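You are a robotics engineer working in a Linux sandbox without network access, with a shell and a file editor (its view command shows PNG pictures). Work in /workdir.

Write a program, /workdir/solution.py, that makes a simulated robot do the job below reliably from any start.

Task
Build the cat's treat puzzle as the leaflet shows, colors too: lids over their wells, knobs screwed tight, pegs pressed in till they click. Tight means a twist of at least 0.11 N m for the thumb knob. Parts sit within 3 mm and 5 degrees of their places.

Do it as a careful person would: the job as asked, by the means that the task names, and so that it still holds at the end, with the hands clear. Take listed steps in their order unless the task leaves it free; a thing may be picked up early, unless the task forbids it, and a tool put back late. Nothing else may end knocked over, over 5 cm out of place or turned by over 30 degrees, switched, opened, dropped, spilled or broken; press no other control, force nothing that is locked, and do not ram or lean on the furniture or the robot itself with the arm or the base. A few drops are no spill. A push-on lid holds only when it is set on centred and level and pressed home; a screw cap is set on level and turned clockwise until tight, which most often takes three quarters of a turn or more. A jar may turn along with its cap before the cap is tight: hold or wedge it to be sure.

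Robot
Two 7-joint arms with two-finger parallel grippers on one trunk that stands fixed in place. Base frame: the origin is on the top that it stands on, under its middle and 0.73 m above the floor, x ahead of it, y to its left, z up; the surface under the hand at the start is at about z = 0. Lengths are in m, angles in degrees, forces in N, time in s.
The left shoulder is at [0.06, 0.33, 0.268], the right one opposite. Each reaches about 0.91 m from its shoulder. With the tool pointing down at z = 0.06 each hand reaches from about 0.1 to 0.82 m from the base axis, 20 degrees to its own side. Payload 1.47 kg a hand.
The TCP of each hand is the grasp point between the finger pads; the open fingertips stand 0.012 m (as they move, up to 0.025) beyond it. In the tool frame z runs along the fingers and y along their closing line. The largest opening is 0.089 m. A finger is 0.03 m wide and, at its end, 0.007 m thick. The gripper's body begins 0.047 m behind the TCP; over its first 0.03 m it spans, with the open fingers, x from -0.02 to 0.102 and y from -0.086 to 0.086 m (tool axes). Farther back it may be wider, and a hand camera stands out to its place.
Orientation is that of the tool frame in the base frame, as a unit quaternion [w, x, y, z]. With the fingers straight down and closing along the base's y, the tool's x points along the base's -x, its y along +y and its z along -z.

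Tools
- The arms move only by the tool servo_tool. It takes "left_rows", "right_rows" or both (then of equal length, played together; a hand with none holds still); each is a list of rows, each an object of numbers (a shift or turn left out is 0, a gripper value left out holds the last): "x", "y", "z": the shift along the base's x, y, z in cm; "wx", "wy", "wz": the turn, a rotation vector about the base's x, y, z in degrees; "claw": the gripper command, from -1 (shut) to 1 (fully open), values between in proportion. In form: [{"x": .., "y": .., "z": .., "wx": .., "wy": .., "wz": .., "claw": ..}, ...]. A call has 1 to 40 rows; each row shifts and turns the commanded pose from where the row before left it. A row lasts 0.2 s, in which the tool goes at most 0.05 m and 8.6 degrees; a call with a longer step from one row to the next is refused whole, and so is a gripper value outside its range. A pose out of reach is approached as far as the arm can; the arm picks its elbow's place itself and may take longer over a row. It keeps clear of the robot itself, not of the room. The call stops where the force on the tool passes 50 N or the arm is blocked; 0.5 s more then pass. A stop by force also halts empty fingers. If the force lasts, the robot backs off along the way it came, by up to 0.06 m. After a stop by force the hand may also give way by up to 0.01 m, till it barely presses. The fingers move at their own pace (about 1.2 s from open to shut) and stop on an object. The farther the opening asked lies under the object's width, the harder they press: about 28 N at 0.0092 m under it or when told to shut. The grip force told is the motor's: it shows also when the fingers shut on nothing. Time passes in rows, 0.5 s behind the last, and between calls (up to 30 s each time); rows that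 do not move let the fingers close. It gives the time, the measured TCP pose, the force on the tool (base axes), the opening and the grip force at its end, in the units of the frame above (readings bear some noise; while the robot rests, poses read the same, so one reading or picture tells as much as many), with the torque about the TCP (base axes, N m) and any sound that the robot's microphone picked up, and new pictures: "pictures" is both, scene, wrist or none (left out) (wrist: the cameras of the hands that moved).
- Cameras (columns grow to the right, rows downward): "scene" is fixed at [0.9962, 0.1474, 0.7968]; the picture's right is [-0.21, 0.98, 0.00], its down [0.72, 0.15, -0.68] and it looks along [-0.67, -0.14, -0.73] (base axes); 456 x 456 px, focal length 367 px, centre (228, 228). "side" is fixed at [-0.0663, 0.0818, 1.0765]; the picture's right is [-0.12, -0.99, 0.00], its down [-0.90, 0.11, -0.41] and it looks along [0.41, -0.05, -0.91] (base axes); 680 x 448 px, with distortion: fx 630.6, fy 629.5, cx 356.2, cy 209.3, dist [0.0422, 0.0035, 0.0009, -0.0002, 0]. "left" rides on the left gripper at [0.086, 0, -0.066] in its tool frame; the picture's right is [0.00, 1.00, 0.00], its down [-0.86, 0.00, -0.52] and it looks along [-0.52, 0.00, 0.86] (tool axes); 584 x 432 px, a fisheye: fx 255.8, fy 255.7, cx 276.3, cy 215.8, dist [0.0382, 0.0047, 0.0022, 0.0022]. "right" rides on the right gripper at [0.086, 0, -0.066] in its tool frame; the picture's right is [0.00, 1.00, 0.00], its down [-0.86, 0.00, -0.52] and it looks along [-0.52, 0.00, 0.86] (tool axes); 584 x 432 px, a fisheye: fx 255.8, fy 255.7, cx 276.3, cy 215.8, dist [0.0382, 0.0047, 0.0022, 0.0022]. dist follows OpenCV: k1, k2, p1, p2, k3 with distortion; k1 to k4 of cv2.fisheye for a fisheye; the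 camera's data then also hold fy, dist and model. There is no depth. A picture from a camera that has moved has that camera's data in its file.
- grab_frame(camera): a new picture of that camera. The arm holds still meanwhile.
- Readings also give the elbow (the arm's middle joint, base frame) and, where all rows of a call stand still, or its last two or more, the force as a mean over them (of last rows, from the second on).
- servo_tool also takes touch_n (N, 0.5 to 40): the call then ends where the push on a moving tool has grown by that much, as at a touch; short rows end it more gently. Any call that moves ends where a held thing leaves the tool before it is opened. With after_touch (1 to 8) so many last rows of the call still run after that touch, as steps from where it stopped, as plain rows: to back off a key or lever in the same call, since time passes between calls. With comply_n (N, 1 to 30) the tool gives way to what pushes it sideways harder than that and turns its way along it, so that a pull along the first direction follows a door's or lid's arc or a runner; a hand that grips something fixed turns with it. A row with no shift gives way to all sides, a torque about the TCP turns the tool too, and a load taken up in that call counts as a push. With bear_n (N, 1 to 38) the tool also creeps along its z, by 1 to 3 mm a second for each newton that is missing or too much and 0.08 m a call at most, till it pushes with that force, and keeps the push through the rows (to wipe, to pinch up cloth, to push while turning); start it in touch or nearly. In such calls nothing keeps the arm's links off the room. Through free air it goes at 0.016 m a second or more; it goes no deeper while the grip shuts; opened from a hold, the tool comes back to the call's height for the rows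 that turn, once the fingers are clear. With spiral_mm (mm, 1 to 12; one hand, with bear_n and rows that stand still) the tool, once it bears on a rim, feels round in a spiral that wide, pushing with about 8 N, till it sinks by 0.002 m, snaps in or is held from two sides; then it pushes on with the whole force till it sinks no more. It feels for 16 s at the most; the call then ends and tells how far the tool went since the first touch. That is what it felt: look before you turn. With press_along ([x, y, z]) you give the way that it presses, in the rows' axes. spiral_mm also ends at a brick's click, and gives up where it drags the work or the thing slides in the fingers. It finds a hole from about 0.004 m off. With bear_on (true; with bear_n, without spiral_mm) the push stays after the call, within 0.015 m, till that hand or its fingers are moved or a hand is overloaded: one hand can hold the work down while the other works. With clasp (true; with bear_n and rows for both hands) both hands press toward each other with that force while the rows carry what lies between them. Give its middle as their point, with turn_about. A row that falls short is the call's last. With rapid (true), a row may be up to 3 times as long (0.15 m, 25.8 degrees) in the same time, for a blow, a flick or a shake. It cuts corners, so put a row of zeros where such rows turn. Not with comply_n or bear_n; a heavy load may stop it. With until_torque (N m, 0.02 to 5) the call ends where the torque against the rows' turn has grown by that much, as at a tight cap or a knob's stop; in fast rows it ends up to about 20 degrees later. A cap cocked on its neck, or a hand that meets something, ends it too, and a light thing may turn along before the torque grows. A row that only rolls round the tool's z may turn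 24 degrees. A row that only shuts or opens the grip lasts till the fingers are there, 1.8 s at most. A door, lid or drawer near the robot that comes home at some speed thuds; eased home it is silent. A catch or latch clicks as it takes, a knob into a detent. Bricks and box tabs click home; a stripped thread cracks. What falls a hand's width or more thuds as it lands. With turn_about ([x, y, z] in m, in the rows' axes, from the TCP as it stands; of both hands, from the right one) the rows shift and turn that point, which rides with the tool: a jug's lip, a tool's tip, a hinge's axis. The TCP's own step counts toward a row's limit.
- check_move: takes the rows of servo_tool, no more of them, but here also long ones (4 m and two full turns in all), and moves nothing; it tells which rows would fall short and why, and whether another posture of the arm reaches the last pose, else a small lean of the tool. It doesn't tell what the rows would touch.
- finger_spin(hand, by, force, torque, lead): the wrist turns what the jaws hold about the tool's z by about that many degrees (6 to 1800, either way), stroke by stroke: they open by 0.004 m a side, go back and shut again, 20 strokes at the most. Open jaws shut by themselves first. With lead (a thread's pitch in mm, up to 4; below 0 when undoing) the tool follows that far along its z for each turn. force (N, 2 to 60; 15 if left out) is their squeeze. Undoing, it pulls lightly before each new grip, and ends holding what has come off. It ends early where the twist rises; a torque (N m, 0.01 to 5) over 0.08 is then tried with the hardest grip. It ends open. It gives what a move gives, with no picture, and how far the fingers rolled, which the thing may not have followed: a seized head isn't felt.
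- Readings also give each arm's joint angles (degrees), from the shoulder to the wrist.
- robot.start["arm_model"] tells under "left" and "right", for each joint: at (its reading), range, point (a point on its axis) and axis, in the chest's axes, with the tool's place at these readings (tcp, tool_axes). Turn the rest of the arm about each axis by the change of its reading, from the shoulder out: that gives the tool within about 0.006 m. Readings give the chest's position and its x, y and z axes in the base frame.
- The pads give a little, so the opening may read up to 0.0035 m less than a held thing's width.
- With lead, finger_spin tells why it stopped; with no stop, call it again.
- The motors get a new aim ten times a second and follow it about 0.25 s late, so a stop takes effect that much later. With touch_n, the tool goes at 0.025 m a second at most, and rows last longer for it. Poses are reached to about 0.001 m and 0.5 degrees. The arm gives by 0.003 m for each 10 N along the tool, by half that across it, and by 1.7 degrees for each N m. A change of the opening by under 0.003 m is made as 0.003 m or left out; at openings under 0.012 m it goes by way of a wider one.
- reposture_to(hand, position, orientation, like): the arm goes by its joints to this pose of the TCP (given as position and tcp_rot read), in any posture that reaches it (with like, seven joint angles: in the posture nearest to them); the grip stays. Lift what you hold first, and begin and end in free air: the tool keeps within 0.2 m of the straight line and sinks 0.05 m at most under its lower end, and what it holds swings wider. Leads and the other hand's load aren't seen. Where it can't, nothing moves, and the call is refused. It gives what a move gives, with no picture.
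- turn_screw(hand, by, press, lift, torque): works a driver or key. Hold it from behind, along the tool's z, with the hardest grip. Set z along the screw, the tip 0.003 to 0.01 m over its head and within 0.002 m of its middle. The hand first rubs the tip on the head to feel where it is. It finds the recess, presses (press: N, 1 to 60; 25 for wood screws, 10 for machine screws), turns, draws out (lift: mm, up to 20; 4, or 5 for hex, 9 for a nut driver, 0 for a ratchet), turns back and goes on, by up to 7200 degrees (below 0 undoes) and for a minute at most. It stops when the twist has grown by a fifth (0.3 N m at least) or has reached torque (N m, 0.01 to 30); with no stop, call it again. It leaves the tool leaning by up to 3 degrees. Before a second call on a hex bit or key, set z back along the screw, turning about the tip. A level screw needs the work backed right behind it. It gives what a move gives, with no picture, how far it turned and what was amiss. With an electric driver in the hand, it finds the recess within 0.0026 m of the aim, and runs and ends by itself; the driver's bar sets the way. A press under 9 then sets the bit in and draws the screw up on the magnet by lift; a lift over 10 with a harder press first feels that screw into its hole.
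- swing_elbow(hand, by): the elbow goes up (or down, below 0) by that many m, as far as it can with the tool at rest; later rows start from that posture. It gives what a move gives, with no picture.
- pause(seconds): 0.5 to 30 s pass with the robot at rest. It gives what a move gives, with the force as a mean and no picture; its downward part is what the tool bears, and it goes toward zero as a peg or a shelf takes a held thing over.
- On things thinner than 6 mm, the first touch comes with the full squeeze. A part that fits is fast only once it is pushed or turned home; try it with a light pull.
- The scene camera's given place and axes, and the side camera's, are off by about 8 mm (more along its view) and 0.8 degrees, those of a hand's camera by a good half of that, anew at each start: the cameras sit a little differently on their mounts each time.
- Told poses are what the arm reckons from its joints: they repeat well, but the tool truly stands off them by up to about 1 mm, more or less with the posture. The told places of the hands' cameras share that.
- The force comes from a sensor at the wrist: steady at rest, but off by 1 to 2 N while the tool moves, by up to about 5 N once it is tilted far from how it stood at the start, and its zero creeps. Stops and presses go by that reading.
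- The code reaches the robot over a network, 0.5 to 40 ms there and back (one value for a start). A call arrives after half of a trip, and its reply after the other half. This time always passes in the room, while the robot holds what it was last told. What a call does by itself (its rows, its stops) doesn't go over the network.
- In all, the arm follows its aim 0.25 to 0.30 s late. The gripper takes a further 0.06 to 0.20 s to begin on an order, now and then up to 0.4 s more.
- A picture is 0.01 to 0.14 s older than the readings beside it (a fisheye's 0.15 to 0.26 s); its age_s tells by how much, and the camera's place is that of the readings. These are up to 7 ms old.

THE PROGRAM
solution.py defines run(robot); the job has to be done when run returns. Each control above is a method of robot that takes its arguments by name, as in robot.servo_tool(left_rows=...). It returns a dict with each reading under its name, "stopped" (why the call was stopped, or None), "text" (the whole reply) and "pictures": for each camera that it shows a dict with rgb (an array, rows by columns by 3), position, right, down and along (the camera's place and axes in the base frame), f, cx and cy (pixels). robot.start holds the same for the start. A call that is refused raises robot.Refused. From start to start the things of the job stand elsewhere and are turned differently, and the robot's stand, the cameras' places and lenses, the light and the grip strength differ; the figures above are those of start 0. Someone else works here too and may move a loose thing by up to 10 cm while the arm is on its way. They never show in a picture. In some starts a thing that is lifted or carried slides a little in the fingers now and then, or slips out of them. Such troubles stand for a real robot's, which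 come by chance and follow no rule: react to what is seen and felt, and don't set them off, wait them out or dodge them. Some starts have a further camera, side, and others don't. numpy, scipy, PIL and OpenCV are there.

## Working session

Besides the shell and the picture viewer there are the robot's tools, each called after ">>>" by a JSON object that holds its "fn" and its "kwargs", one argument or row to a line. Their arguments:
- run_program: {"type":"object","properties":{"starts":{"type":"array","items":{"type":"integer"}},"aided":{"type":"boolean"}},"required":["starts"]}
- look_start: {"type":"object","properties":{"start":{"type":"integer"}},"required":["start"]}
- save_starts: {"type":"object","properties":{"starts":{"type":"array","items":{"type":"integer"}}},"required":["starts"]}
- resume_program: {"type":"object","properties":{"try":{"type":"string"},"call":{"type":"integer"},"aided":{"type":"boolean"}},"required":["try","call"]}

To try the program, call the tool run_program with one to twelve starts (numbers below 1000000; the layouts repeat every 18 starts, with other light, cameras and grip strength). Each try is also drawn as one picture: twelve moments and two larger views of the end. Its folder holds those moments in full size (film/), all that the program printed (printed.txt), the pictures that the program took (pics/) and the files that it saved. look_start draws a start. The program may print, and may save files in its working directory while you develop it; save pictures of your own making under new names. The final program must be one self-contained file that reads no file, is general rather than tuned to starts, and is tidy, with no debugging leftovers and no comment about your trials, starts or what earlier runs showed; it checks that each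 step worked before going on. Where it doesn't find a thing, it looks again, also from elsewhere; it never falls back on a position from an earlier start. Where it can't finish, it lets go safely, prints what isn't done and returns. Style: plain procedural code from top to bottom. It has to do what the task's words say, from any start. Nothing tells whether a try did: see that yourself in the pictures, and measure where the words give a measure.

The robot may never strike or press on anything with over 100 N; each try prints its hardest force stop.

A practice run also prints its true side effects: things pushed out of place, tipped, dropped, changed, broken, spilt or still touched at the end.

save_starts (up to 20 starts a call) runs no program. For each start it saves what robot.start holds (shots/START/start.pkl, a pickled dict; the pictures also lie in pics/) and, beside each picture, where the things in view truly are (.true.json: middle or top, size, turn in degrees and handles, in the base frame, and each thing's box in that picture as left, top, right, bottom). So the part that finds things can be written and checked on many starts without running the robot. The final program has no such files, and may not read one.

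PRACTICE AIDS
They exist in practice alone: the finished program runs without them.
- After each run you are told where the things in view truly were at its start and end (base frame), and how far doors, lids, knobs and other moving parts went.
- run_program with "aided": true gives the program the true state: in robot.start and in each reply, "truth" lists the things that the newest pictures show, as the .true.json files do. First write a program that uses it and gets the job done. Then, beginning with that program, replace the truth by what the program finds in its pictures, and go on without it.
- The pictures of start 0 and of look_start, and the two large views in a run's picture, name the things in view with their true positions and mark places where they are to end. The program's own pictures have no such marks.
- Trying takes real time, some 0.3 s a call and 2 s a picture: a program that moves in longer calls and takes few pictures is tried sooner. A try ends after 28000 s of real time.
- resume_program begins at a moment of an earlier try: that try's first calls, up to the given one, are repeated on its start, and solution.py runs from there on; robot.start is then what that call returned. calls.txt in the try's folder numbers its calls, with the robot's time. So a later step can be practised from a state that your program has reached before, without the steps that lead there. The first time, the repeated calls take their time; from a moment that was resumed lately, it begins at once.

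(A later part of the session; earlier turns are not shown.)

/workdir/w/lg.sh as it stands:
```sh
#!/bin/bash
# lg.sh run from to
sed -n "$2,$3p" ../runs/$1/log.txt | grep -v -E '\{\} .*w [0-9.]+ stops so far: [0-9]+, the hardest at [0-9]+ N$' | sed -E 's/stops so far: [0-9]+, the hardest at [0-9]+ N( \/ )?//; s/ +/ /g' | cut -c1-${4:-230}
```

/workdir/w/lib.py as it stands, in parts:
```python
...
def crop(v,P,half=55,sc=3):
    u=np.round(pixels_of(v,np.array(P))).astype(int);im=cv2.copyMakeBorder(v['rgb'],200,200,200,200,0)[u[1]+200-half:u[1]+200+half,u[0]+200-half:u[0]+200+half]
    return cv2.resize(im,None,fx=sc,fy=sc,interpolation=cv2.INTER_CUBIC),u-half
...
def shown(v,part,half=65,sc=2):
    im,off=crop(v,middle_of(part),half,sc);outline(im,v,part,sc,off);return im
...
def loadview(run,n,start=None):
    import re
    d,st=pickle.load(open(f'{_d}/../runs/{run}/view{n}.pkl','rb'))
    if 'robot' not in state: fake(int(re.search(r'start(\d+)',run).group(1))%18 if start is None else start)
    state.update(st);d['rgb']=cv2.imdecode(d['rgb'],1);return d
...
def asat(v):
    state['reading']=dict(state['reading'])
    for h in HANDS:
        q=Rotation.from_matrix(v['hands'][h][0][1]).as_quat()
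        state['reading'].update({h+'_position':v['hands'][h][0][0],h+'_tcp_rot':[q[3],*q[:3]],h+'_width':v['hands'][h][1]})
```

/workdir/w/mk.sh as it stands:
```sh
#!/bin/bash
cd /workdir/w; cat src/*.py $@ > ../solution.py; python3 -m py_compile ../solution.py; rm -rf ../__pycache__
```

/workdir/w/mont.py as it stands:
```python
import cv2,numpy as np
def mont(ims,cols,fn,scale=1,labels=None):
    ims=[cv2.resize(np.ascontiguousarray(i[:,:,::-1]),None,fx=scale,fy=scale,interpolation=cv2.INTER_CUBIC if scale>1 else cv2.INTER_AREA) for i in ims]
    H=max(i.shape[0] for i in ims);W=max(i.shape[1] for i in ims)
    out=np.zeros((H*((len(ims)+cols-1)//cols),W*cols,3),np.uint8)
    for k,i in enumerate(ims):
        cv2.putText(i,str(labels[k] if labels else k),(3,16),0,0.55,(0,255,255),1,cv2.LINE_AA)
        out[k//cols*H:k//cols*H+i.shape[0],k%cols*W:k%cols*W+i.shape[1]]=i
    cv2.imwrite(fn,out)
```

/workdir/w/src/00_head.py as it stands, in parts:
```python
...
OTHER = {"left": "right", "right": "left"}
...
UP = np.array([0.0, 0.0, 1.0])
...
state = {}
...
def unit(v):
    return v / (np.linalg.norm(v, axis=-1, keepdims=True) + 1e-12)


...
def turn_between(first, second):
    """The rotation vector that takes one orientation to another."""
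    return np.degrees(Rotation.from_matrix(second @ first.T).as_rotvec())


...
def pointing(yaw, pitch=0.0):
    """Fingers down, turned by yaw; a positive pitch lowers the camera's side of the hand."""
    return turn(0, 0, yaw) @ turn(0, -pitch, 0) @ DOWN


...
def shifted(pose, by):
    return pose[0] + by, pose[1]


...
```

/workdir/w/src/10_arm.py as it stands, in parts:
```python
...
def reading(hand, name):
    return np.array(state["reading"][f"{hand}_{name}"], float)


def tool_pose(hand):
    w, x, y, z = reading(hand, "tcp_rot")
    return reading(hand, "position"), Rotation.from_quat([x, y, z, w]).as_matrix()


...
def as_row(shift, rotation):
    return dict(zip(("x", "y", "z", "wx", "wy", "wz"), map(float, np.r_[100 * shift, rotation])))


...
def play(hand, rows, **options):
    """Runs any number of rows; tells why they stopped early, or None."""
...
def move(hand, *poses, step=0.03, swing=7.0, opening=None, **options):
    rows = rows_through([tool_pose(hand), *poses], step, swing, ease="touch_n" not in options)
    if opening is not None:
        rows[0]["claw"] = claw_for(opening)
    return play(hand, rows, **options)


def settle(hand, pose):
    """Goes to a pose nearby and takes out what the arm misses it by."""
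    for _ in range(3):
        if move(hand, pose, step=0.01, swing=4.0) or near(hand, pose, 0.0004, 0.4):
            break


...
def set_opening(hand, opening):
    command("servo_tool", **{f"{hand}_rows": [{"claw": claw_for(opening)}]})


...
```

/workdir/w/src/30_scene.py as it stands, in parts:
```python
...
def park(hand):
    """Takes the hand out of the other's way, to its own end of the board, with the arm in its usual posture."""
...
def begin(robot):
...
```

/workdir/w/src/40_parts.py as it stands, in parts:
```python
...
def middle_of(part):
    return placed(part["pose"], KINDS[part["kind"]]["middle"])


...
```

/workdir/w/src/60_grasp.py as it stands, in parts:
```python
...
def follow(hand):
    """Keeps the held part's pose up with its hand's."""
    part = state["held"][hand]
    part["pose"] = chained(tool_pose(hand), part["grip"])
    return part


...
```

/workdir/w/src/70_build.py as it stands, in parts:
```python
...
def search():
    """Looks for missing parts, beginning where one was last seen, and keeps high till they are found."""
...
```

```bash
cd /workdir/w; ./lg.sh 011_start1 1228 1345 200 | grep -v "fitted_across"
```

```text
 616 1393.5 * servo_tool left {'touch_n': 4} [ 0.3206 -0.1262 0.1195] F [-1. 0.6 -0.2] w 0.0 stopped in row 4 (left hand): TOUCH
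 617 1396.5 * servo_tool left {'bear_n': 38} [ 0.3237 -0.1332 0.1139] F [-5.1 4.3 36.3] w 0.0 heard: snap / 
 618 1398.0 < press_home True cpu0.0 
 618 1398.0 > sits_right (left,<green tall peg [ 0.3208 -0.1254 0.0552] tilt0.1 yaw30.1>)
 620 1399.1 shoot left 109
 623 1402.7 shoot left 110
 623 1402.7 rims [50, 52] of [50, 52]
 623 1402.7 measure_base True [ 0.3154 -0.0074 0.0339] [ 0.08 -0.11 -0.14]
 623 1402.7 fit sits_right [0.36 0.31] moved [0.7 2. 0. ] [-0. 0. 4.]
 623 1402.7 fit <genexpr> [0.39 0.39] moved [ 0.5 1.2 -0.9] [-3.2 0.9 -0.7]
 626 1406.5 shoot left 111
 626 1406.5 rims [51, 50, 84] of [51, 50, 84]
 626 1406.5 measure_base True [ 0.3155 -0.0075 0.0339] [ 0.08 -0.11 -0.15]
 626 1406.5 fit sits_right [0.37 0.3 0.35] moved [0.6 2.1 0. ] [-0. -0. -1.4]
 626 1406.5 fit <genexpr> [0.43 0.37 0.48] moved [ 0.5 1.2 -1.1] [-2.7 0.3 0.3]
 626 1406.5 < sits_right False cpu0.7 
 626 1406.5 < set_in False cpu1.2 
 626 1406.5 best_grasp right <green tall peg [ 0.3206 -0.1263 0.0541] tilt2.6 yaw30.1> None 
 626 1406.5 best_grasp left <green tall peg [ 0.3206 -0.1263 0.0541] tilt2.6 yaw30.1> <build w0.018 c0.05 room10.0 op0.030> [[ 0.3207 -0.1246 0.0926] tilt2.6 yaw-89.8]
 626 1406.5 > pick (left,<green tall peg [ 0.3206 -0.1263 0.0541] tilt2.6 yaw30.1>,<step tall peg green [ 0.005 -0.12 -0.012]>,<build w0.018 c0.05 room10.0 op0.030>)
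 629 1411.8 shoot left 112
 629 1411.8 fit <genexpr> [0.55] moved [-1.8 -0.3 -0.3] [-0.6 1.2 2.4]
 629 1411.8 fit confirmed [0.26] moved [-4.7 -1.6 0. ] [-0. -0. -0.1]
 629 1411.8 confirmed True <green tall peg [ 0.3189 -0.1267 0.0538] tilt3.5 yaw32.5>
 629 1411.8 best_grasp left <green tall peg [ 0.3189 -0.1267 0.0538] tilt3.5 yaw32.5> <build w0.018 c0.02 room10.0 op0.030> [[ 0.3197 -0.1245 0.0922] tilt3.5 yaw-162.5]
 632 1415.3 shoot left 113
 632 1415.3 fit <genexpr> [0.55 0.53] moved [-1.9 -1. -1.1] [-0.9 2.3 -3.2]
 632 1415.3 fit confirmed [0.31 0.29] moved [-0.5 0. -0. ] [-0. -0. -3.9]
 632 1415.3 confirmed True <green tall peg [ 0.317 -0.1276 0.0527] tilt5.5 yaw29.4>
 632 1415.3 best_grasp left <green tall peg [ 0.317 -0.1276 0.0527] tilt5.5 yaw29.4> <build w0.018 c0.02 room10.0 op0.030> [[ 0.3195 -0.1249 0.091 ] tilt5.5 yaw-165.7]
 632 1415.3 > close_on (left,<green tall peg [ 0.317 -0.1276 0.0527] tilt5.5 yaw29.4>,<build w0.018 c0.02 room10.0 op0.030>)
 634 1419.7 * servo_tool left {'touch_n': 4} [ 0.3196 -0.1242 0.0905] F [-1.3 0.5 0. ] w 0.0305 
 635 1421.1 < close_on True cpu0.0 grip [-0.4608 0. 71.6062] axis [ 0.0026 -0.004 -1. ] x [ 0.9656 -0.2602 0.0035]
 636 1422.6 < pick <build w0.018 c0.02 room10.0 op0.030> cpu0.8 
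 636 1422.6 > set_in (left,<step tall peg green [ 0.005 -0.12 -0.012]>)
 636 1422.6 > line_up (left,<step tall peg green [ 0.005 -0.12 -0.012]>)
 641 1426.5 shoot left 114
 641 1426.5 measure_grip True grip [-0.7831 0.4257 71.3173] axis [ 0.0024 -0.0038 -1. ] x [ 0.9656 -0.2602 0.0034]
 641 1426.5 rims [41] of [136]
 641 1426.5 measure_base False [ 0.3155 -0.0075 0.0339] [ 0.08 -0.11 -0.15]
 641 1426.5 > find_base_again (left)
 642 1429.6 * servo_tool left {} [ 0.3163 -0.0081 0.2401] F [-1.4 0.7 -0.3] w 0.0 heard: thud / stopped in row 10 (left hand): the held thing left the tool; the commanded pose is now the measured one
 644 1430.7 shoot left 115
 644 1430.7 rims [137] of [163]
 644 1430.7 measure_base True [0.3119 0.0432 0.034 ] [ 0. 0. -0.33]
 644 1430.7 < find_base_again None cpu0.6 
 644 1430.7 FORGET <green tall peg [ 0.3274 -0.0022 0.2045] tilt20.2 yaw45.9>
 644 1430.7 < line_up None cpu1.1 
 644 1430.7 < set_in False cpu1.1 
 644 1430.7 > search ()
 647 1437.8 travel ODD left [ 85.9 -70.3 -53.4 120.7 -52.6 108.3 -50.4] [ 4.3462 -22.5118 -12.8276 126.6375 -5.0553 75.3858 -96.2541]
 648 1440.1 * reposture_to left {'hand': 'left', 'position': [0.420332, 0.399776, 0.3], 'orientation': [np.float64(0.0), np.float64(-0.7071067811865475), np.float64(0.7071067811865475), np.float64(0.0
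 651 1444.7 shoot right 116
 651 1444.7 FOUND <green tall peg [ 0.3172 -0.0702 0.0672] tilt4.5 yaw13.9> 0.5
 651 1444.7 < search None cpu0.3 
 651 1444.7 best_grasp right <green tall peg [ 0.3172 -0.0702 0.0672] tilt4.5 yaw13.9> <build w0.018 c0.02 room10.0 op0.030> [[ 0.3199 -0.0687 0.1056] tilt4.5 yaw-76.0]
 651 1444.7 > pick (right,<green tall peg [ 0.3172 -0.0702 0.0672] tilt4.5 yaw13.9>,<step tall peg green [ 0.005 -0.12 -0.012]>,<build w0.018 c0.02 room10.0 op0.030>)
 654 1449.3 shoot right 117
 654 1449.3 fit <genexpr> [0.67] moved [-7.9 -2. -0.9] [ 1.5 -4.9 12.8]
 654 1449.3 fit confirmed [0.48] moved [-0.1 0.3 -0. ] [ 0. -0. 8.5]
 654 1449.3 confirmed True <green tall peg [ 0.3093 -0.0722 0.0663] tilt1.7 yaw26.8>
 654 1449.3 best_grasp right <green tall peg [ 0.3093 -0.0722 0.0663] tilt1.7 yaw26.8> <build w0.018 c0.03 room10.0 op0.030> [[ 0.3085 -0.0715 0.1048] tilt1.7 yaw-48.2]
 657 1452.7 shoot right 118
 657 1452.7 fit <genexpr> [0.71 0.65] moved [ 6.8 -4.8 -7.6] [ 2.1 3.7 -2.9]
 657 1452.7 fit confirmed [0.5 0.39] moved [-0.7 0.9 -0. ] [ 0. -0. 2.8]
 657 1452.7 confirmed True <green tall peg [ 0.3162 -0.077 0.0586] tilt2.6 yaw24.0>
 657 1452.7 best_grasp right <green tall peg [ 0.3162 -0.077 0.0586] tilt2.6 yaw24.0> <build w0.018 c0.02 room10.0 op0.030> [[ 0.3178 -0.0777 0.0971] tilt2.6 yaw-66.1]
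 657 1452.7 > close_on (right,<green tall peg [ 0.3162 -0.077 0.0586] tilt2.6 yaw24.0>,<build w0.018 c0.02 room10.0 op0.030>)
 661 1459.4 * servo_tool right {'touch_n': 4} [ 0.3175 -0.0779 0.0967] F [ 0.2 -0.9 -1.5] w 0.0305 
 662 1460.8 < close_on True cpu0.0 grip [ 1.5052 0. 72.3433] axis [-0.0082 0.0013 -1. ] x [0.0047 1. 0.0013]
 663 1462.3 < pick <build w0.018 c0.02 room10.0 op0.030> cpu0.7 
 663 1462.3 > set_in (right,<step tall peg green [ 0.005 -0.12 -0.012]>)
 663 1462.3 > line_up (right,<step tall peg green [ 0.005 -0.12 -0.012]>)
 666 1464.8 shoot right 119
```

```bash
cd /workdir/w; cat > dev_e4.py <<'E'
def run(robot):
    begin(robot);state['surveyed']=True
    state['base']=(np.array([.365,.05,.034]),np.eye(3));state['board']=shifted(state['base'],-UP*.025)
    for h,spots in(('left',[(.40,-.075,0),(.33,.115,90)]),('right',[(.40,-.075,0),(.40,.115,-90)])):
        park(OTHER[h]);set_opening(h,0)
        for x,y,yaw in spots:
            P=(np.array([x,y,.034+.0243+.05]),pointing(yaw));move(h,shifted(P,.1*UP));move(h,P);settle(h,P)
            move(h,shifted(P,-.06*UP),step=.003,touch_n=4)
            p0=tool_pose(h);f0=reading(h,'contact_force');tot=np.zeros(3)
            out=unit((p0[0]-state['shoulder'][h])*[1,1,0]);print(h,p0[0],'out',out,'joints',reading(h,'joint angles'))
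            for k in range(14):
                d=tool_pose(h)[0]-p0[0];F=reading(h,'contact_force')-f0
                if F[2]>40: break
                sh=np.r_[(-d+.00015*F)[:2],-.0015]-out*.0008*(k>0);tot+=sh
                st=play(h,[as_row(sh,np.zeros(3))])
                d=tool_pose(h)[0]-p0[0];F=reading(h,'contact_force')-f0;t=np.cross(UP,out)
                print(k,'cmd',(np.array([tot@out,tot@t,tot[2]])*1000).round(1),'d',(np.array([d@out,d@t,d[2]])*1000).round(1),'F',np.array([F@out,F@t,F[2]]).round(1),'rot',turn_between(p0[1],tool_pose(h)[1]).round(1),st or '')
            play(h,[as_row(-tot/3,np.zeros(3))]*3);print('back',((tool_pose(h)[0]-p0[0])*1000).round(1))
            move(h,shifted(P,.1*UP))
np.set_printoptions(precision=3,suppress=True,linewidth=200)
E
./mk.sh dev_e4.py
```

```text
(no output)
```

>>> {"fn": "run_program", "kwargs": {
  "starts": [0],
  "aided": true
}}

```text
start 0: the program ran to its end; ended at 110 s after 90 calls; force stops 0; side effects: none; picture: runs/012_start0/film.png
truly, at the start (base frame, m): treat cup middle [0.206, 0.254, 0.028], turned 70.0 degrees; treat cup middle [0.206, 0.095, 0.028], turned -101.0 degrees; treat cup middle [0.253, 0.356, 0.028], turned 134.0 degrees; swivel lid middle [0.554, -0.324, 0.013], turned 61.0 degrees; swivel lid middle [0.361, -0.35, 0.015], turned 167.0 degrees; forked post middle [0.475, 0.35, 0.059], turned -90.0 degrees; forked post middle [0.475, 0.28, 0.059], turned -90.0 degrees; tipping drum middle [0.326, 0.447, 0.045], turned -176.0 degrees; tall peg middle [0.491, -0.097, 0.018], turned 125.0 degrees; short peg middle [0.339, -0.218, 0.018], turned 51.0 degrees; short peg middle [0.429, -0.347, 0.018], turned -114.0 degrees; tall peg middle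 [0.377, -0.247, 0.018], turned 86.0 degrees; thumb knob middle [0.22, -0.133, 0.019], turned 33.0 degrees; thumb knob middle [0.213, -0.246, 0.019], turned 65.0 degrees; puzzle base middle [0.365, 0.05, 0.033], turned -90.0 degrees; treat puzzle leaflet middle [0.657, 0.05, 0.133], turned -90.0 degrees
truly, at the end (base frame, m): treat cup middle [0.206, 0.254, 0.028], turned 70.0 degrees; treat cup middle [0.206, 0.095, 0.028], turned -101.0 degrees; treat cup middle [0.253, 0.356, 0.028], turned 134.0 degrees; swivel lid middle [0.554, -0.324, 0.013], turned 61.0 degrees; swivel lid middle [0.361, -0.35, 0.015], turned 167.0 degrees; forked post middle [0.475, 0.35, 0.059], turned -90.0 degrees; forked post middle [0.475, 0.28, 0.059], turned -90.0 degrees; tipping drum middle [0.326, 0.447, 0.045], turned -176.0 degrees; tall peg middle [0.492, -0.097, 0.018], turned 125.0 degrees; short peg middle [0.34, -0.217, 0.018], turned 52.0 degrees; short peg middle [0.429, -0.347, 0.018], turned -114.0 degrees; tall peg middle [0.377, -0.247, 0.018], turned 86.0 degrees; thumb knob middle [0.22, -0.133, 0.019], turned 33.0 degrees; thumb knob middle [0.213, -0.246, 0.019], turned 65.0 degrees; puzzle base middle [0.365, 0.05, 0.033], turned -90.0 degrees; blue project board middle [0.36, 0.05, 0.013], turned -90.0 degrees
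d [ 0.   0.  -1.5] d [ 0.1 -0.1  0. ] F [-0.6 -0.2  1.8] rot [0. 0. 0.] 
1 cmd [-1.  0. -3.] d [0. 0. 0.] F [-1.1 -0.9  5.7] rot [ 0.1 -0.1 -0. ] 
2 cmd [-1.9 -0.1 -4.5] d [-0.1 -0.1  0. ] F [ 0.2 -0.   6.5] rot [ 0.1 -0.1 -0. ] 
3 cmd [-2.6 -0.  -6. ] d [-0.1 -0.1  0. ] F [-1.8 -0.2 11. ] rot [ 0.1 -0.1 -0. ] 
4 cmd [-3.6  0.  -7.5] d [-0.1 -0.1  0. ] F [-0.6  0.7 11.8] rot [ 0.3 -0.2  0.1] 
5 cmd [-4.5  0.2 -9. ] d [-0.1 -0.2  0. ] F [-0.8 -0.1 15.5] rot [ 0.3 -0.2 -0. ] 
6 cmd [ -5.3   0.3 -10.5] d [-0.1 -0.2  0. ] F [-0.3 -0.9 16.7] rot [ 0.5 -0.3 -0. ] 
7 cmd [ -6.    0.4 -12. ] d [-0.1 -0.2  0. ] F [-2.5 -0.9 21.6] rot [ 0.5 -0.2 -0. ] 
8 cmd [ -7.1   0.4 -13.5] d [-0.1 -0.2  0. ] F [-1.8 -1.6 22.7] rot [ 0.6 -0.3 -0. ] 
9 cmd [ -8.    0.3 -15. ] d [-0.3 -0.2  0. ] F [-1.2 -0.9 25.8] rot [ 0.7 -0.3 -0. ] 
10 cmd [ -8.7   0.4 -16.5] d [-0.3 -0.2  0. ] F [-0.4 -1.7 27.2] rot [ 0.8 -0.5 -0. ] 
11 cmd [ -9.3   0.3 -18. ] d [-0.3 -0.3  0. ] F [-1.8 -0.2 31.2] rot [ 0.9 -0.3 -0. ] 
12 cmd [-10.1   0.5 -19.5] d [-0.3 -0.3  0. ] F [-0.8 -1.  32.3] rot [ 0.9 -0.3 -0. ] 
13 cmd [-10.7   0.6 -21. ] d [-0.3 -0.3  0. ] F [-1.2 -1.9 35.9] rot [ 1.  -0.5 -0. ] 
back [ 0.  -0.1  0. ]
right [0.4   0.115 0.058] out [ 0.607  0.794 -0.   ] joints [ 60.8  30.   -9.1 106.1   6.7  44.5 -41.6]
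0 cmd [ 0.   0.  -1.5] d [-0.1  0.   0. ] F [-1.4 -0.   1.9] rot [0.  0.  0.2] 
1 cmd [-0.9 -0.  -3. ] d [-0.3  0.   0. ] F [0.1 0.2 4.1] rot [ 0.2 -0.2  0.2] 
2 cmd [-1.4 -0.  -4.5] d [-0.3  0.  -0.1] F [-1.2  0.3  6. ] rot [ 0.2 -0.2  0.2] 
3 cmd [-2.1 -0.  -6. ] d [-0.4 -0.   0. ] F [0.5 0.2 8.2] rot [ 0.2 -0.2  0.2] 
4 cmd [-2.4  0.  -7.5] d [-0.4 -0.   0. ] F [-0.9  0.3  9.8] rot [ 0.2 -0.2  0.2] 
5 cmd [-3.   0.1 -9. ] d [-0.4 -0.   0. ] F [-1.1 -0.4 12.9] rot [ 0.3 -0.3 -0. ] 
6 cmd [ -3.6   0.1 -10.5] d [-0.4  0.1  0. ] F [-0.6  0.7 14. ] rot [ 0.3 -0.3 -0. ] 
7 cmd [ -4.1   0.1 -12. ] d [-0.4  0.1 -0.1] F [-2.8  0.6 17.8] rot [ 0.3 -0.3 -0. ] 
8 cmd [ -4.9   0.1 -13.5] d [-0.4  0.1  0. ] F [-2.3  0.  19. ] rot [ 0.4 -0.4 -0. ] 
9 cmd [ -5.6   0.1 -15. ] d [-0.4  0.1  0. ] F [-2.7  0.9 21.9] rot [ 0.4 -0.6 -0. ] 
10 cmd [ -6.4   0.2 -16.5] d [-0.4  0.1  0. ] F [-2.2  0.2 23.1] rot [ 0.5 -0.6 -0. ] 
11 cmd [ -7.1   0.1 -18. ] d [-0.5 -0.   0. ] F [-2.7  1.2 26.2] rot [ 0.5 -0.6 -0. ] 
12 cmd [ -7.8   0.3 -19.5] d [-0.6  0.1  0. ] F [-2.4  0.3 27.3] rot [ 0.6 -0.8 -0. ] 
13 cmd [ -8.4   0.3 -21. ] d [-0.6  0.1  0. ] F [-1.1  0.6 29.3] rot [ 0.6 -1.  -0. ] 
back [-0.3 -0.7 -0.1]
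```

```bash
cd /workdir/w; for r in 011_start0 011_start1; do echo == $r; awk '/> lower_in/{p=1} /> lower_in.*peg/{p=0} /< lower_in/{p=0} p' ../runs/$r/log.txt | grep -v -E '\{\} .*w [0-9.]+ stops so far: [0-9]+, the hardest at [0-9]+ N$' | grep -v -E "fit |rims|shoot"| sed -E "s/stops so far: [0-9]+, the hardest at [0-9]+ N( \/ )?//; s/ +/ /g; s/, 'press_along': \[0, 0, -1\]//; s/\* servo_tool//; s/stopped in row [0-9]+ \(.* hand\)//; s/> lower_in.*<step//" | cut -c1-150 | uniq | awk '/height_over/{printf " | %s",$4;next}{printf "\n%s",$0}'; done; echo; grep -h "bear_n" ../runs/009_start0/log.txt | cut -c1-200 | head -12
```

```text
== 011_start0

 79 138.8  lid teal [0.002 0.082 0. ]>) | 27.4
 80 141.7  right {'touch_n': 4} [0.3677 0.1361 0.059 ] F [-0.5 -0.3 0.4] w 0.0413 : TOUCH | -0.3
 105 179.3  lid teal [ 0.002 -0.015 0. ]>) | 26.5
 106 182.2  right {'touch_n': 4} [0.3671 0.0401 0.0619] F [-0.2 0.1 0.5] w 0.0413 : TOUCH | 0.4
 130 218.7  knob white [0.002 0.122 0.013]>) | 14.1
 131 220.0  right {'touch_n': 4} [0.3672 0.1723 0.0853] F [ 0.1 0.7 -0.2] w 0.0267 : TOUCH | 8.1
 172 441.7  knob white [0.002 0.025 0.013]>) | 14.0
 173 443.1  right {'touch_n': 4} [0.3667 0.0751 0.084 ] F [-1. -0.8 0.2] w 0.0273 : TOUCH | 7.2
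 216 667.2  cup red [-0.062 0.1 -0.014]>) | 16.4
 217 669.3  left {'touch_n': 4} [0.3031 0.1501 0.0674] F [-0.4 -0.5 -0.1] w 0.0416 : TOUCH | 0.3
 242 700.0  cup yellow [-0.062 0.02 -0.014]>) | 16.4
 243 702.1  left {'touch_n': 4} [0.303 0.0694 0.0665] F [-0.6 -0.2 0.3] w 0.0421 : TOUCH | 0.5
 281 766.5  cup blue [-0.062 -0.06 -0.014]>) | 17.0
 282 768.6  left {'touch_n': 4} [ 0.3032 -0.0113 0.0676] F [-0.4 0. 0.1] w 0.0416 : TOUCH | -0.1
 520 1179.0  post brown [ 0.068 0.112 -0.014]>) | 16.6
 521 1181.0  left {'touch_n': 4} [0.433 0.1622 0.1112] F [-0.2 0.4 -1. ] w 0.02 : TOUCH | 2.8
 522 1182.5  left {'bear_n': 10} [0.4332 0.162 0.1112] F [-2.8 1.6 9.4] w 0.02  | 5.4
 523 1199.3  left {'bear_n': 10, 'spiral_mm': 4} [0.4325 0.165 0.1098] F [-2.6 0.8 7.5] w 0.02 the left tool went since the first touch: [-0.0005, 0.0 | 3.5
 548 1232.9  post brown [ 0.068 0.032 -0.014]>) | 16.8
 549 1235.0  left {'touch_n': 4} [0.433 0.083 0.111] F [-0.1 0.5 -0.3] w 0.02 : TOUCH | 0.6
 574 1270.3  drum white [0.068 0.072 0.025]>) | 22.0
 575 1272.6  left {'touch_n': 4} [0.4337 0.1216 0.13 ] F [-0.1 0. -0.7] w 0.0413 : TOUCH | 1.1== 011_start1

 80 137.4  lid teal [0.002 0.082 0. ]>) | 26.8
 81 140.3  right {'touch_n': 4} [0.3171 0.0872 0.0599] F [-0.4 -0.6 0.6] w 0.0413 : TOUCH | -0.1
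 104 173.5  lid teal [ 0.002 -0.015 0. ]>) | 26.9
 105 176.5  right {'touch_n': 4} [ 0.3172 -0.0113 0.06 ] F [-0.4 -0.3 0.7] w 0.0413 : TOUCH | -0.4
 143 246.0  knob white [0.002 0.122 0.013]>) | 14.0
 144 247.3  right {'touch_n': 4} [0.3158 0.1231 0.0843] F [-0.6 -1. 0.3] w 0.0275 : TOUCH | 7.5
 184 499.9  knob white [0.002 0.025 0.013]>) | 13.9
 185 501.3  right {'touch_n': 4} [0.3163 0.0255 0.0846] F [ 0.1 -1.4 0. ] w 0.0281 : TOUCH | 6.9
 229 737.8  cup red [-0.062 0.1 -0.014]>) | 16.7
 230 739.8  left {'touch_n': 4} [0.2534 0.1002 0.0671] F [-0.4 0.8 0.4] w 0.0416 : TOUCH | 0.8
 270 801.8  cup yellow [-0.062 0.02 -0.014]>) | 16.7
 271 803.9  left {'touch_n': 4} [0.2538 0.0197 0.0677] F [-0.8 1.1 0.6] w 0.0413 : TOUCH | 0.9
 296 838.8  cup blue [-0.062 -0.06 -0.014]>) | 16.7
 297 840.9  left {'touch_n': 4} [ 0.2534 -0.0607 0.0673] F [-0.4 0.3 0.1] w 0.0421 : TOUCH | 0.4
 732 1555.4  post brown [ 0.068 0.112 -0.014]>) | 16.8
 733 1556.6  left {'touch_n': 4} [0.376 0.1536 0.1232] F [-1.1 0.4 -0.3] w 0.02 : TOUCH | 12.9
 734 1558.1  left {'bear_n': 10} [0.3771 0.1535 0.1229] F [-1.6 1.8 9.2] w 0.02  | 15.0
 735 1570.2  left {'bear_n': 10, 'spiral_mm': 4} [0.3792 0.1553 0.1088] F [-1.3 0.9 0.6] w 0.02 the left tool went since the first touch: [0.002, 0.00 | -1.2
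 760 1603.4  post brown [ 0.068 0.032 -0.014]>) | 17.4
 761 1605.6  left {'touch_n': 4} [0.3742 0.0738 0.1108] F [-1.6 1.1 0.3] w 0.02 : TOUCH | 0.3
 786 1639.7  drum white [0.068 0.072 0.025]>) | 21.5
 787 1642.2  left {'touch_n': 4} [0.3755 0.1141 0.1305] F [-1.2 0.4 0.1] w 0.0413 : TOUCH | 0.9
 121  210.8       * servo_tool right {'bear_n': 10, 'spiral_mm': 4, 'press_along': [0, 0, -1]} [0.3647 0.1725 0.0827] F [ 0.3 -0.1  0.1] w 0.0281 right joints allow a turn about the tool's z of: [60.0
 256  518.3       * servo_tool left {'bear_n': 10, 'spiral_mm': 4, 'press_along': [0, 0, -1]} [0.3007 0.1517 0.0656] F [ 1.7 -1.   6.8] w 0.0421 left joints allow a turn about the tool's z of: [200.0,
 277  561.9       * servo_tool left {'bear_n': 10, 'spiral_mm': 4, 'press_along': [0, 0, -1]} [0.3021 0.0686 0.0678] F [-0.3  2.5  9.8] w 0.0416 left joints allow a turn about the tool's z of: [90.0, 
 333  669.2       * servo_tool left {'bear_n': 10, 'spiral_mm': 4, 'press_along': [0, 0, -1]} [ 0.2996 -0.0084  0.0671] F [ 0.7  0.2 11.8] w 0.0421 left joints allow a turn about the tool's z of: [200
 372  742.4       * servo_tool left {'bear_n': 30, 'spiral_mm': 4, 'press_along': [0, 0, -1]} [ 0.4347 -0.0714  0.0593] F [ 0.3 -0.6 -0.5] w 0.0181 left joints allow a turn about the tool's z of: [320
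 430  861.6       * servo_tool left {'bear_n': 30, 'spiral_mm': 4, 'press_along': [0, 0, -1]} [ 0.4    -0.0306  0.0798] F [ 1.9 -1.3  7.4] w 0.0181 left joints allow a turn about the tool's z of: [210
 474  958.6       * servo_tool left {'bear_n': 30, 'spiral_mm': 4, 'press_along': [0, 0, -1]} [0.4372 0.0056 0.0946] F [2.3 1.6 7.3] w 0.0181 left joints allow a turn about the tool's z of: [350.0, -4
 513 1048.6       * servo_tool left {'bear_n': 30, 'spiral_mm': 4, 'press_along': [0, 0, -1]} [ 0.3627 -0.0747  0.06  ] F [-0.6  1.1  0. ] w 0.0175 left joints allow a turn about the tool's z of: [250
 535 1100.5       * servo_tool left {'bear_n': 10, 'spiral_mm': 4, 'press_along': [0, 0, -1]} [0.4319 0.164  0.1103] F [ 0.1 -0.1 -0.7] w 0.02 left joints allow a turn about the tool's z of: [280.0, -
 608 1270.4       * servo_tool left {'bear_n': 10, 'spiral_mm': 4, 'press_along': [0, 0, -1]} [0.4352 0.0846 0.1091] F [-10.8  -1.    9.5] w 0.02 left joints allow a turn about the tool's z of: [110.0
```

```bash
cd /workdir/w; grep -h -B18 "measure_grip" ../runs/011_start0/log.txt ../runs/011_start1/log.txt | grep -E "shoot|measure_grip|fit " | awk '/shoot/{printf "\n%s %s ",$4,$5;n=0} /fit /{if(n==0)printf "%s ",$5;n++} /measure_grip/{printf "n=%d %s %s %s %s %s",n,$4,$6,$7,$8,$9}' | grep "n=" | cut -c1-70 | column -c 200
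cat > t33.py <<'E'
from lib import *
import sys
ims=[];lab=[]
for a in sys.argv[1:]:
    run,ns=a.split(':')
    for n in map(int,ns.split(',')):
        v=loadview(run,n);asat(v);h=v['hand']
        if h not in state['held']: h=OTHER[h]
        p=follow(h);im=shown(v,p,70,2.5);im2,_=crop(v,middle_of(p),70,2.5);ims+=[im2,im];lab+=[n,'']
mont(ims,4,'v.png',1,lab)
E
python3 t33.py 011_start0:63,64,65,73
```

```text
bash: column: command not found
```

View /workdir/w/v.png

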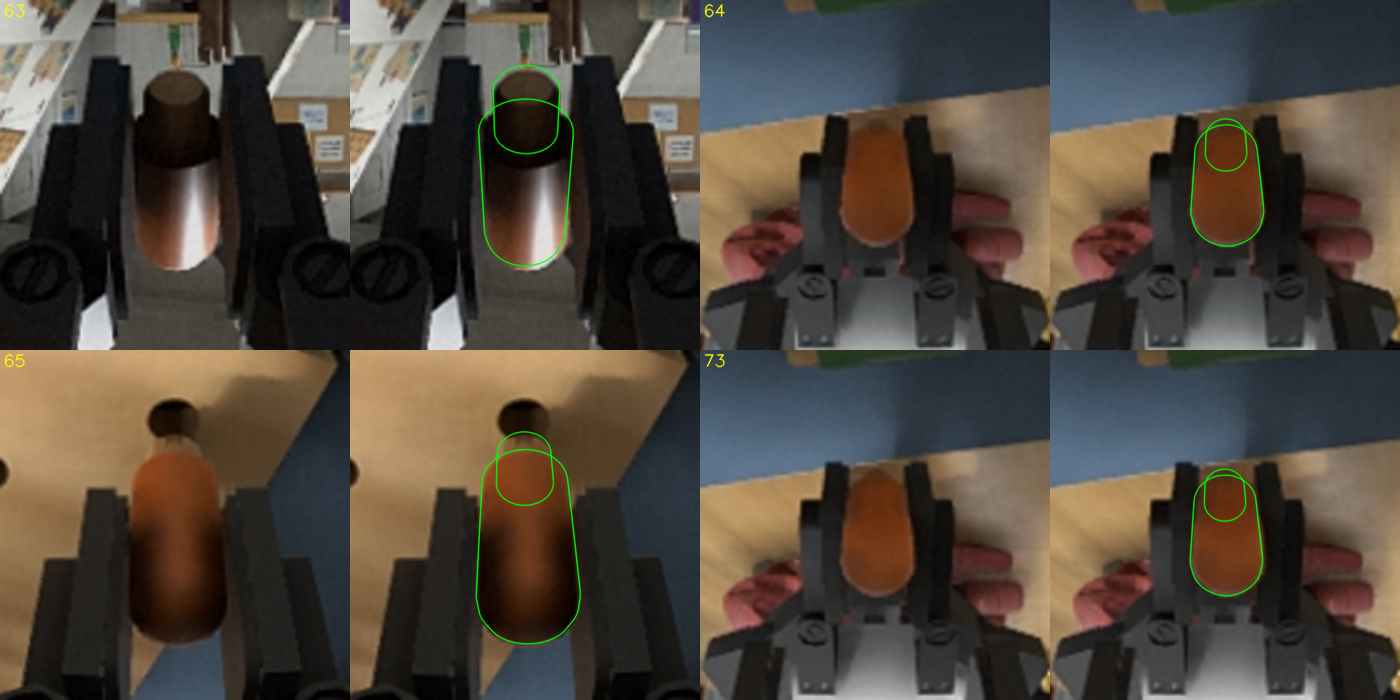

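```bash
cd /workdir/w; cat > grips.py <<'E'
import sys,re
for run in sys.argv[1:]:
    out=[];fits=[];kind='';g0=''
    for l in open(f'../runs/{run}/log.txt'):
        if 'shoot' in l: n=l.split()[-1];fits=[]
        if '> build' in l: kind=re.search(r'<step (.*?) \[',l).group(1)
        if 'fit fitted_across' in l: fits.append((float(re.search(r'\[(.*?)\]',l).group(1)),re.search(r'moved \[(.*?)\]',l).group(1).split()))
        if 'grip [' in l:
            g=[round(float(x),1) for x in re.search(r'grip \[(.*?)\]',l).group(1).split()];ax=[float(x) for x in re.search(r'axis \[(.*?)\]',l).group(1).split()]
            if 'measure_grip' in l:
                d=[round(a-b,1) for a,b in zip(g,g0)];da=round(57.3*sum((a-b)**2 for a,b in zip(ax,a0))**.5)
                out.append(f"{n}:{kind.split()[0][:4]} {fits[0][0]}"+(f"/{max(f[0] for f in fits[1:])}" if fits[1:] else '')+(f" {d}" if max(map(abs,d))>0.9 else '')+(f" {da}deg" if da>1 else '')+(' FAIL' if 'False' in l else ''))
            g0=g;a0=ax
    print(run,' | '.join(out))
E
python3 grips.py 011_start0 011_start1
```

```text
011_start0 22:lid 0.61 | 27:lid 0.48/0.49 | 32:knob 0.37/0.37 | 39:knob 0.4/0.48 | 46:cup 0.47/0.48 | 51:cup 0.45/0.5 | 58:cup 0.43/0.47 | 63:shor 0.3/0.3 | 65:shor 0.4/0.46 | 72:shor 0.3/0.31 | 74:shor 0.41/0.41 | 79:tall 0.52 | 81:tall 0.65 | 86:tall 0.48/0.49 | 88:tall 0.53 | 94:post 0.46/0.48 [0.1, -0.0, -3.1] | 99:post 0.38/0.41 | 104:drum 0.57
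011_start1 22:lid 0.59 | 27:lid 0.58 | 34:knob 0.39/0.5 | 41:knob 0.32/0.33 | 48:cup 0.45/0.47 | 55:cup 0.39/0.44 | 60:cup 0.39/0.42 | 65:shor 0.36/0.36 | 67:shor 0.45/0.47 | 72:shor 0.37/0.37 | 74:shor 0.36/0.42 | 79:tall 0.46/0.45 | 81:tall 0.52 | 88:tall 0.46/0.48 | 90:tall 0.43/0.46 | 96:tall 0.38/0.41 | 102:tall 0.36/0.38 | 108:tall 0.4/0.46 | 114:tall 0.37/0.4 | 119:tall 0.3/0.48 [-0.4, 0.1, -1.8] | 124:tall 0.45/0.53 [-2.1, 0.2, 3.2] 4deg | 125:tall 0.48/0.56 [-1.0, 0.1, -0.9] | 131:post 0.39/0.44 | 136:post 0.36/0.41 | 141:drum 0.5
```

```bash
cd /workdir/w; python3 t33.py 011_start0:94,99 011_start1:124,34; grep -n -A22 "shoot left 94" ../runs/011_start0/log.txt | cut -c1-150 | head -22;  grep -B14 "shoot left 94" ../runs/011_start0/log.txt | grep -E "fit|close_on|confirmed" | cut -c1-150
```

```text
981: 517 1175.8       shoot left 94
982- 517 1175.8       fit fitted_across [0.46] moved [-0.1 -1.6  1.3] [ 0.  -0.1  0. ]
983- 517 1175.8       fit fitted_across [0.47] moved [-0.1 -1.4  1.2] [ 1.9 -0.1  0. ]
984- 517 1175.8       fit fitted_across [0.37] moved [ 0.  -3.9  3. ] [-7.9 -0.2  0. ]
985- 517 1175.8       fit fitted_across [0.46] moved [-0.2  2.4 -2.2] [13.   0.1  0. ]
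986- 517 1175.8       fit fitted_across [0.23] moved [ 0.1  0.2 -0.2] [-7.9 -0.1 -0. ]
987- 517 1175.8       fit fitted_across [0.2] moved [ 0.3  0.4 -0.4] [ 1.8  0.  -0. ]
988- 517 1175.8       fit fitted_across [0.48] moved [-0.1 -2.1  1.7] [ 0.4 -0.1  0. ]
989- 517 1175.8       fit fitted_across [0.42] moved [-0.1 -4.7  3.5] [-9.7 -0.2 -0. ]
990- 517 1175.8       fit fitted_across [0.47] moved [-0.2  3.  -2.6] [14.   0.1  0. ]
991- 517 1175.8       fit fitted_across [0.26] moved [-0.  -0.1  0.1] [-10.1  -0.2  -0. ]
992- 517 1175.8       fit fitted_across [0.22] moved [ 0.1  1.  -1. ] [ 3.3  0.  -0. ]
993- 517 1175.8       fit fitted_across [0.47] moved [-0.1 -2.   1.5] [-0.  -0.2  0. ]
994- 517 1175.8       fit fitted_across [0.45] moved [-0.1 -5.9  4.2] [-10.8  -0.2   0. ]
995- 517 1175.8       fit fitted_across [0.43] moved [-0.2  2.4 -2. ] [12.1  0.1  0. ]
996- 517 1175.8       fit fitted_across [0.22] moved [ 0.3  0.2 -0.1] [-4.7 -0.  -0. ]
997- 517 1175.8       fit fitted_across [0.17] moved [ 0.1  0.7 -0.7] [ 1.7  0.  -0. ]
998- 517 1175.8       measure_grip True grip [ 0.8521 -0.0435 88.0658] axis [-0.0044 -0.0007 -1.    ] x [ 1.      0.0019 -0.0044]
999- 517 1175.8       rims [56] of [56]
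1000- 517 1175.8       measure_base True [0.365  0.0501 0.0338] [ 0.15 -0.02  0.28]
1001- 518 1177.5       * servo_tool left {} [0.4328 0.1624 0.1252] F [ 0.2  0.1 -1.5] w 0.02 stops so far: 3, the hardest at 50 N
1002- 519 1178.2       * servo_tool left {} [0.432  0.1609 0.125 ] F [-0.1  0.3 -1.6] w 0.02 stops so far: 3, the hardest at 50 N
 508 1163.4     > close_on (left,<brown post [0.475  0.2801 0.059 ] tilt0.1 yaw90.5>,<build w0.02 c0.13 room10.0 op0.032>)
 513 1170.3     < close_on True cpu0.0 grip [ 0.82    0.     91.2076] axis [-0.0037  0.0011 -1.    ] x [ 1.      0.0023 -0.0037]
```

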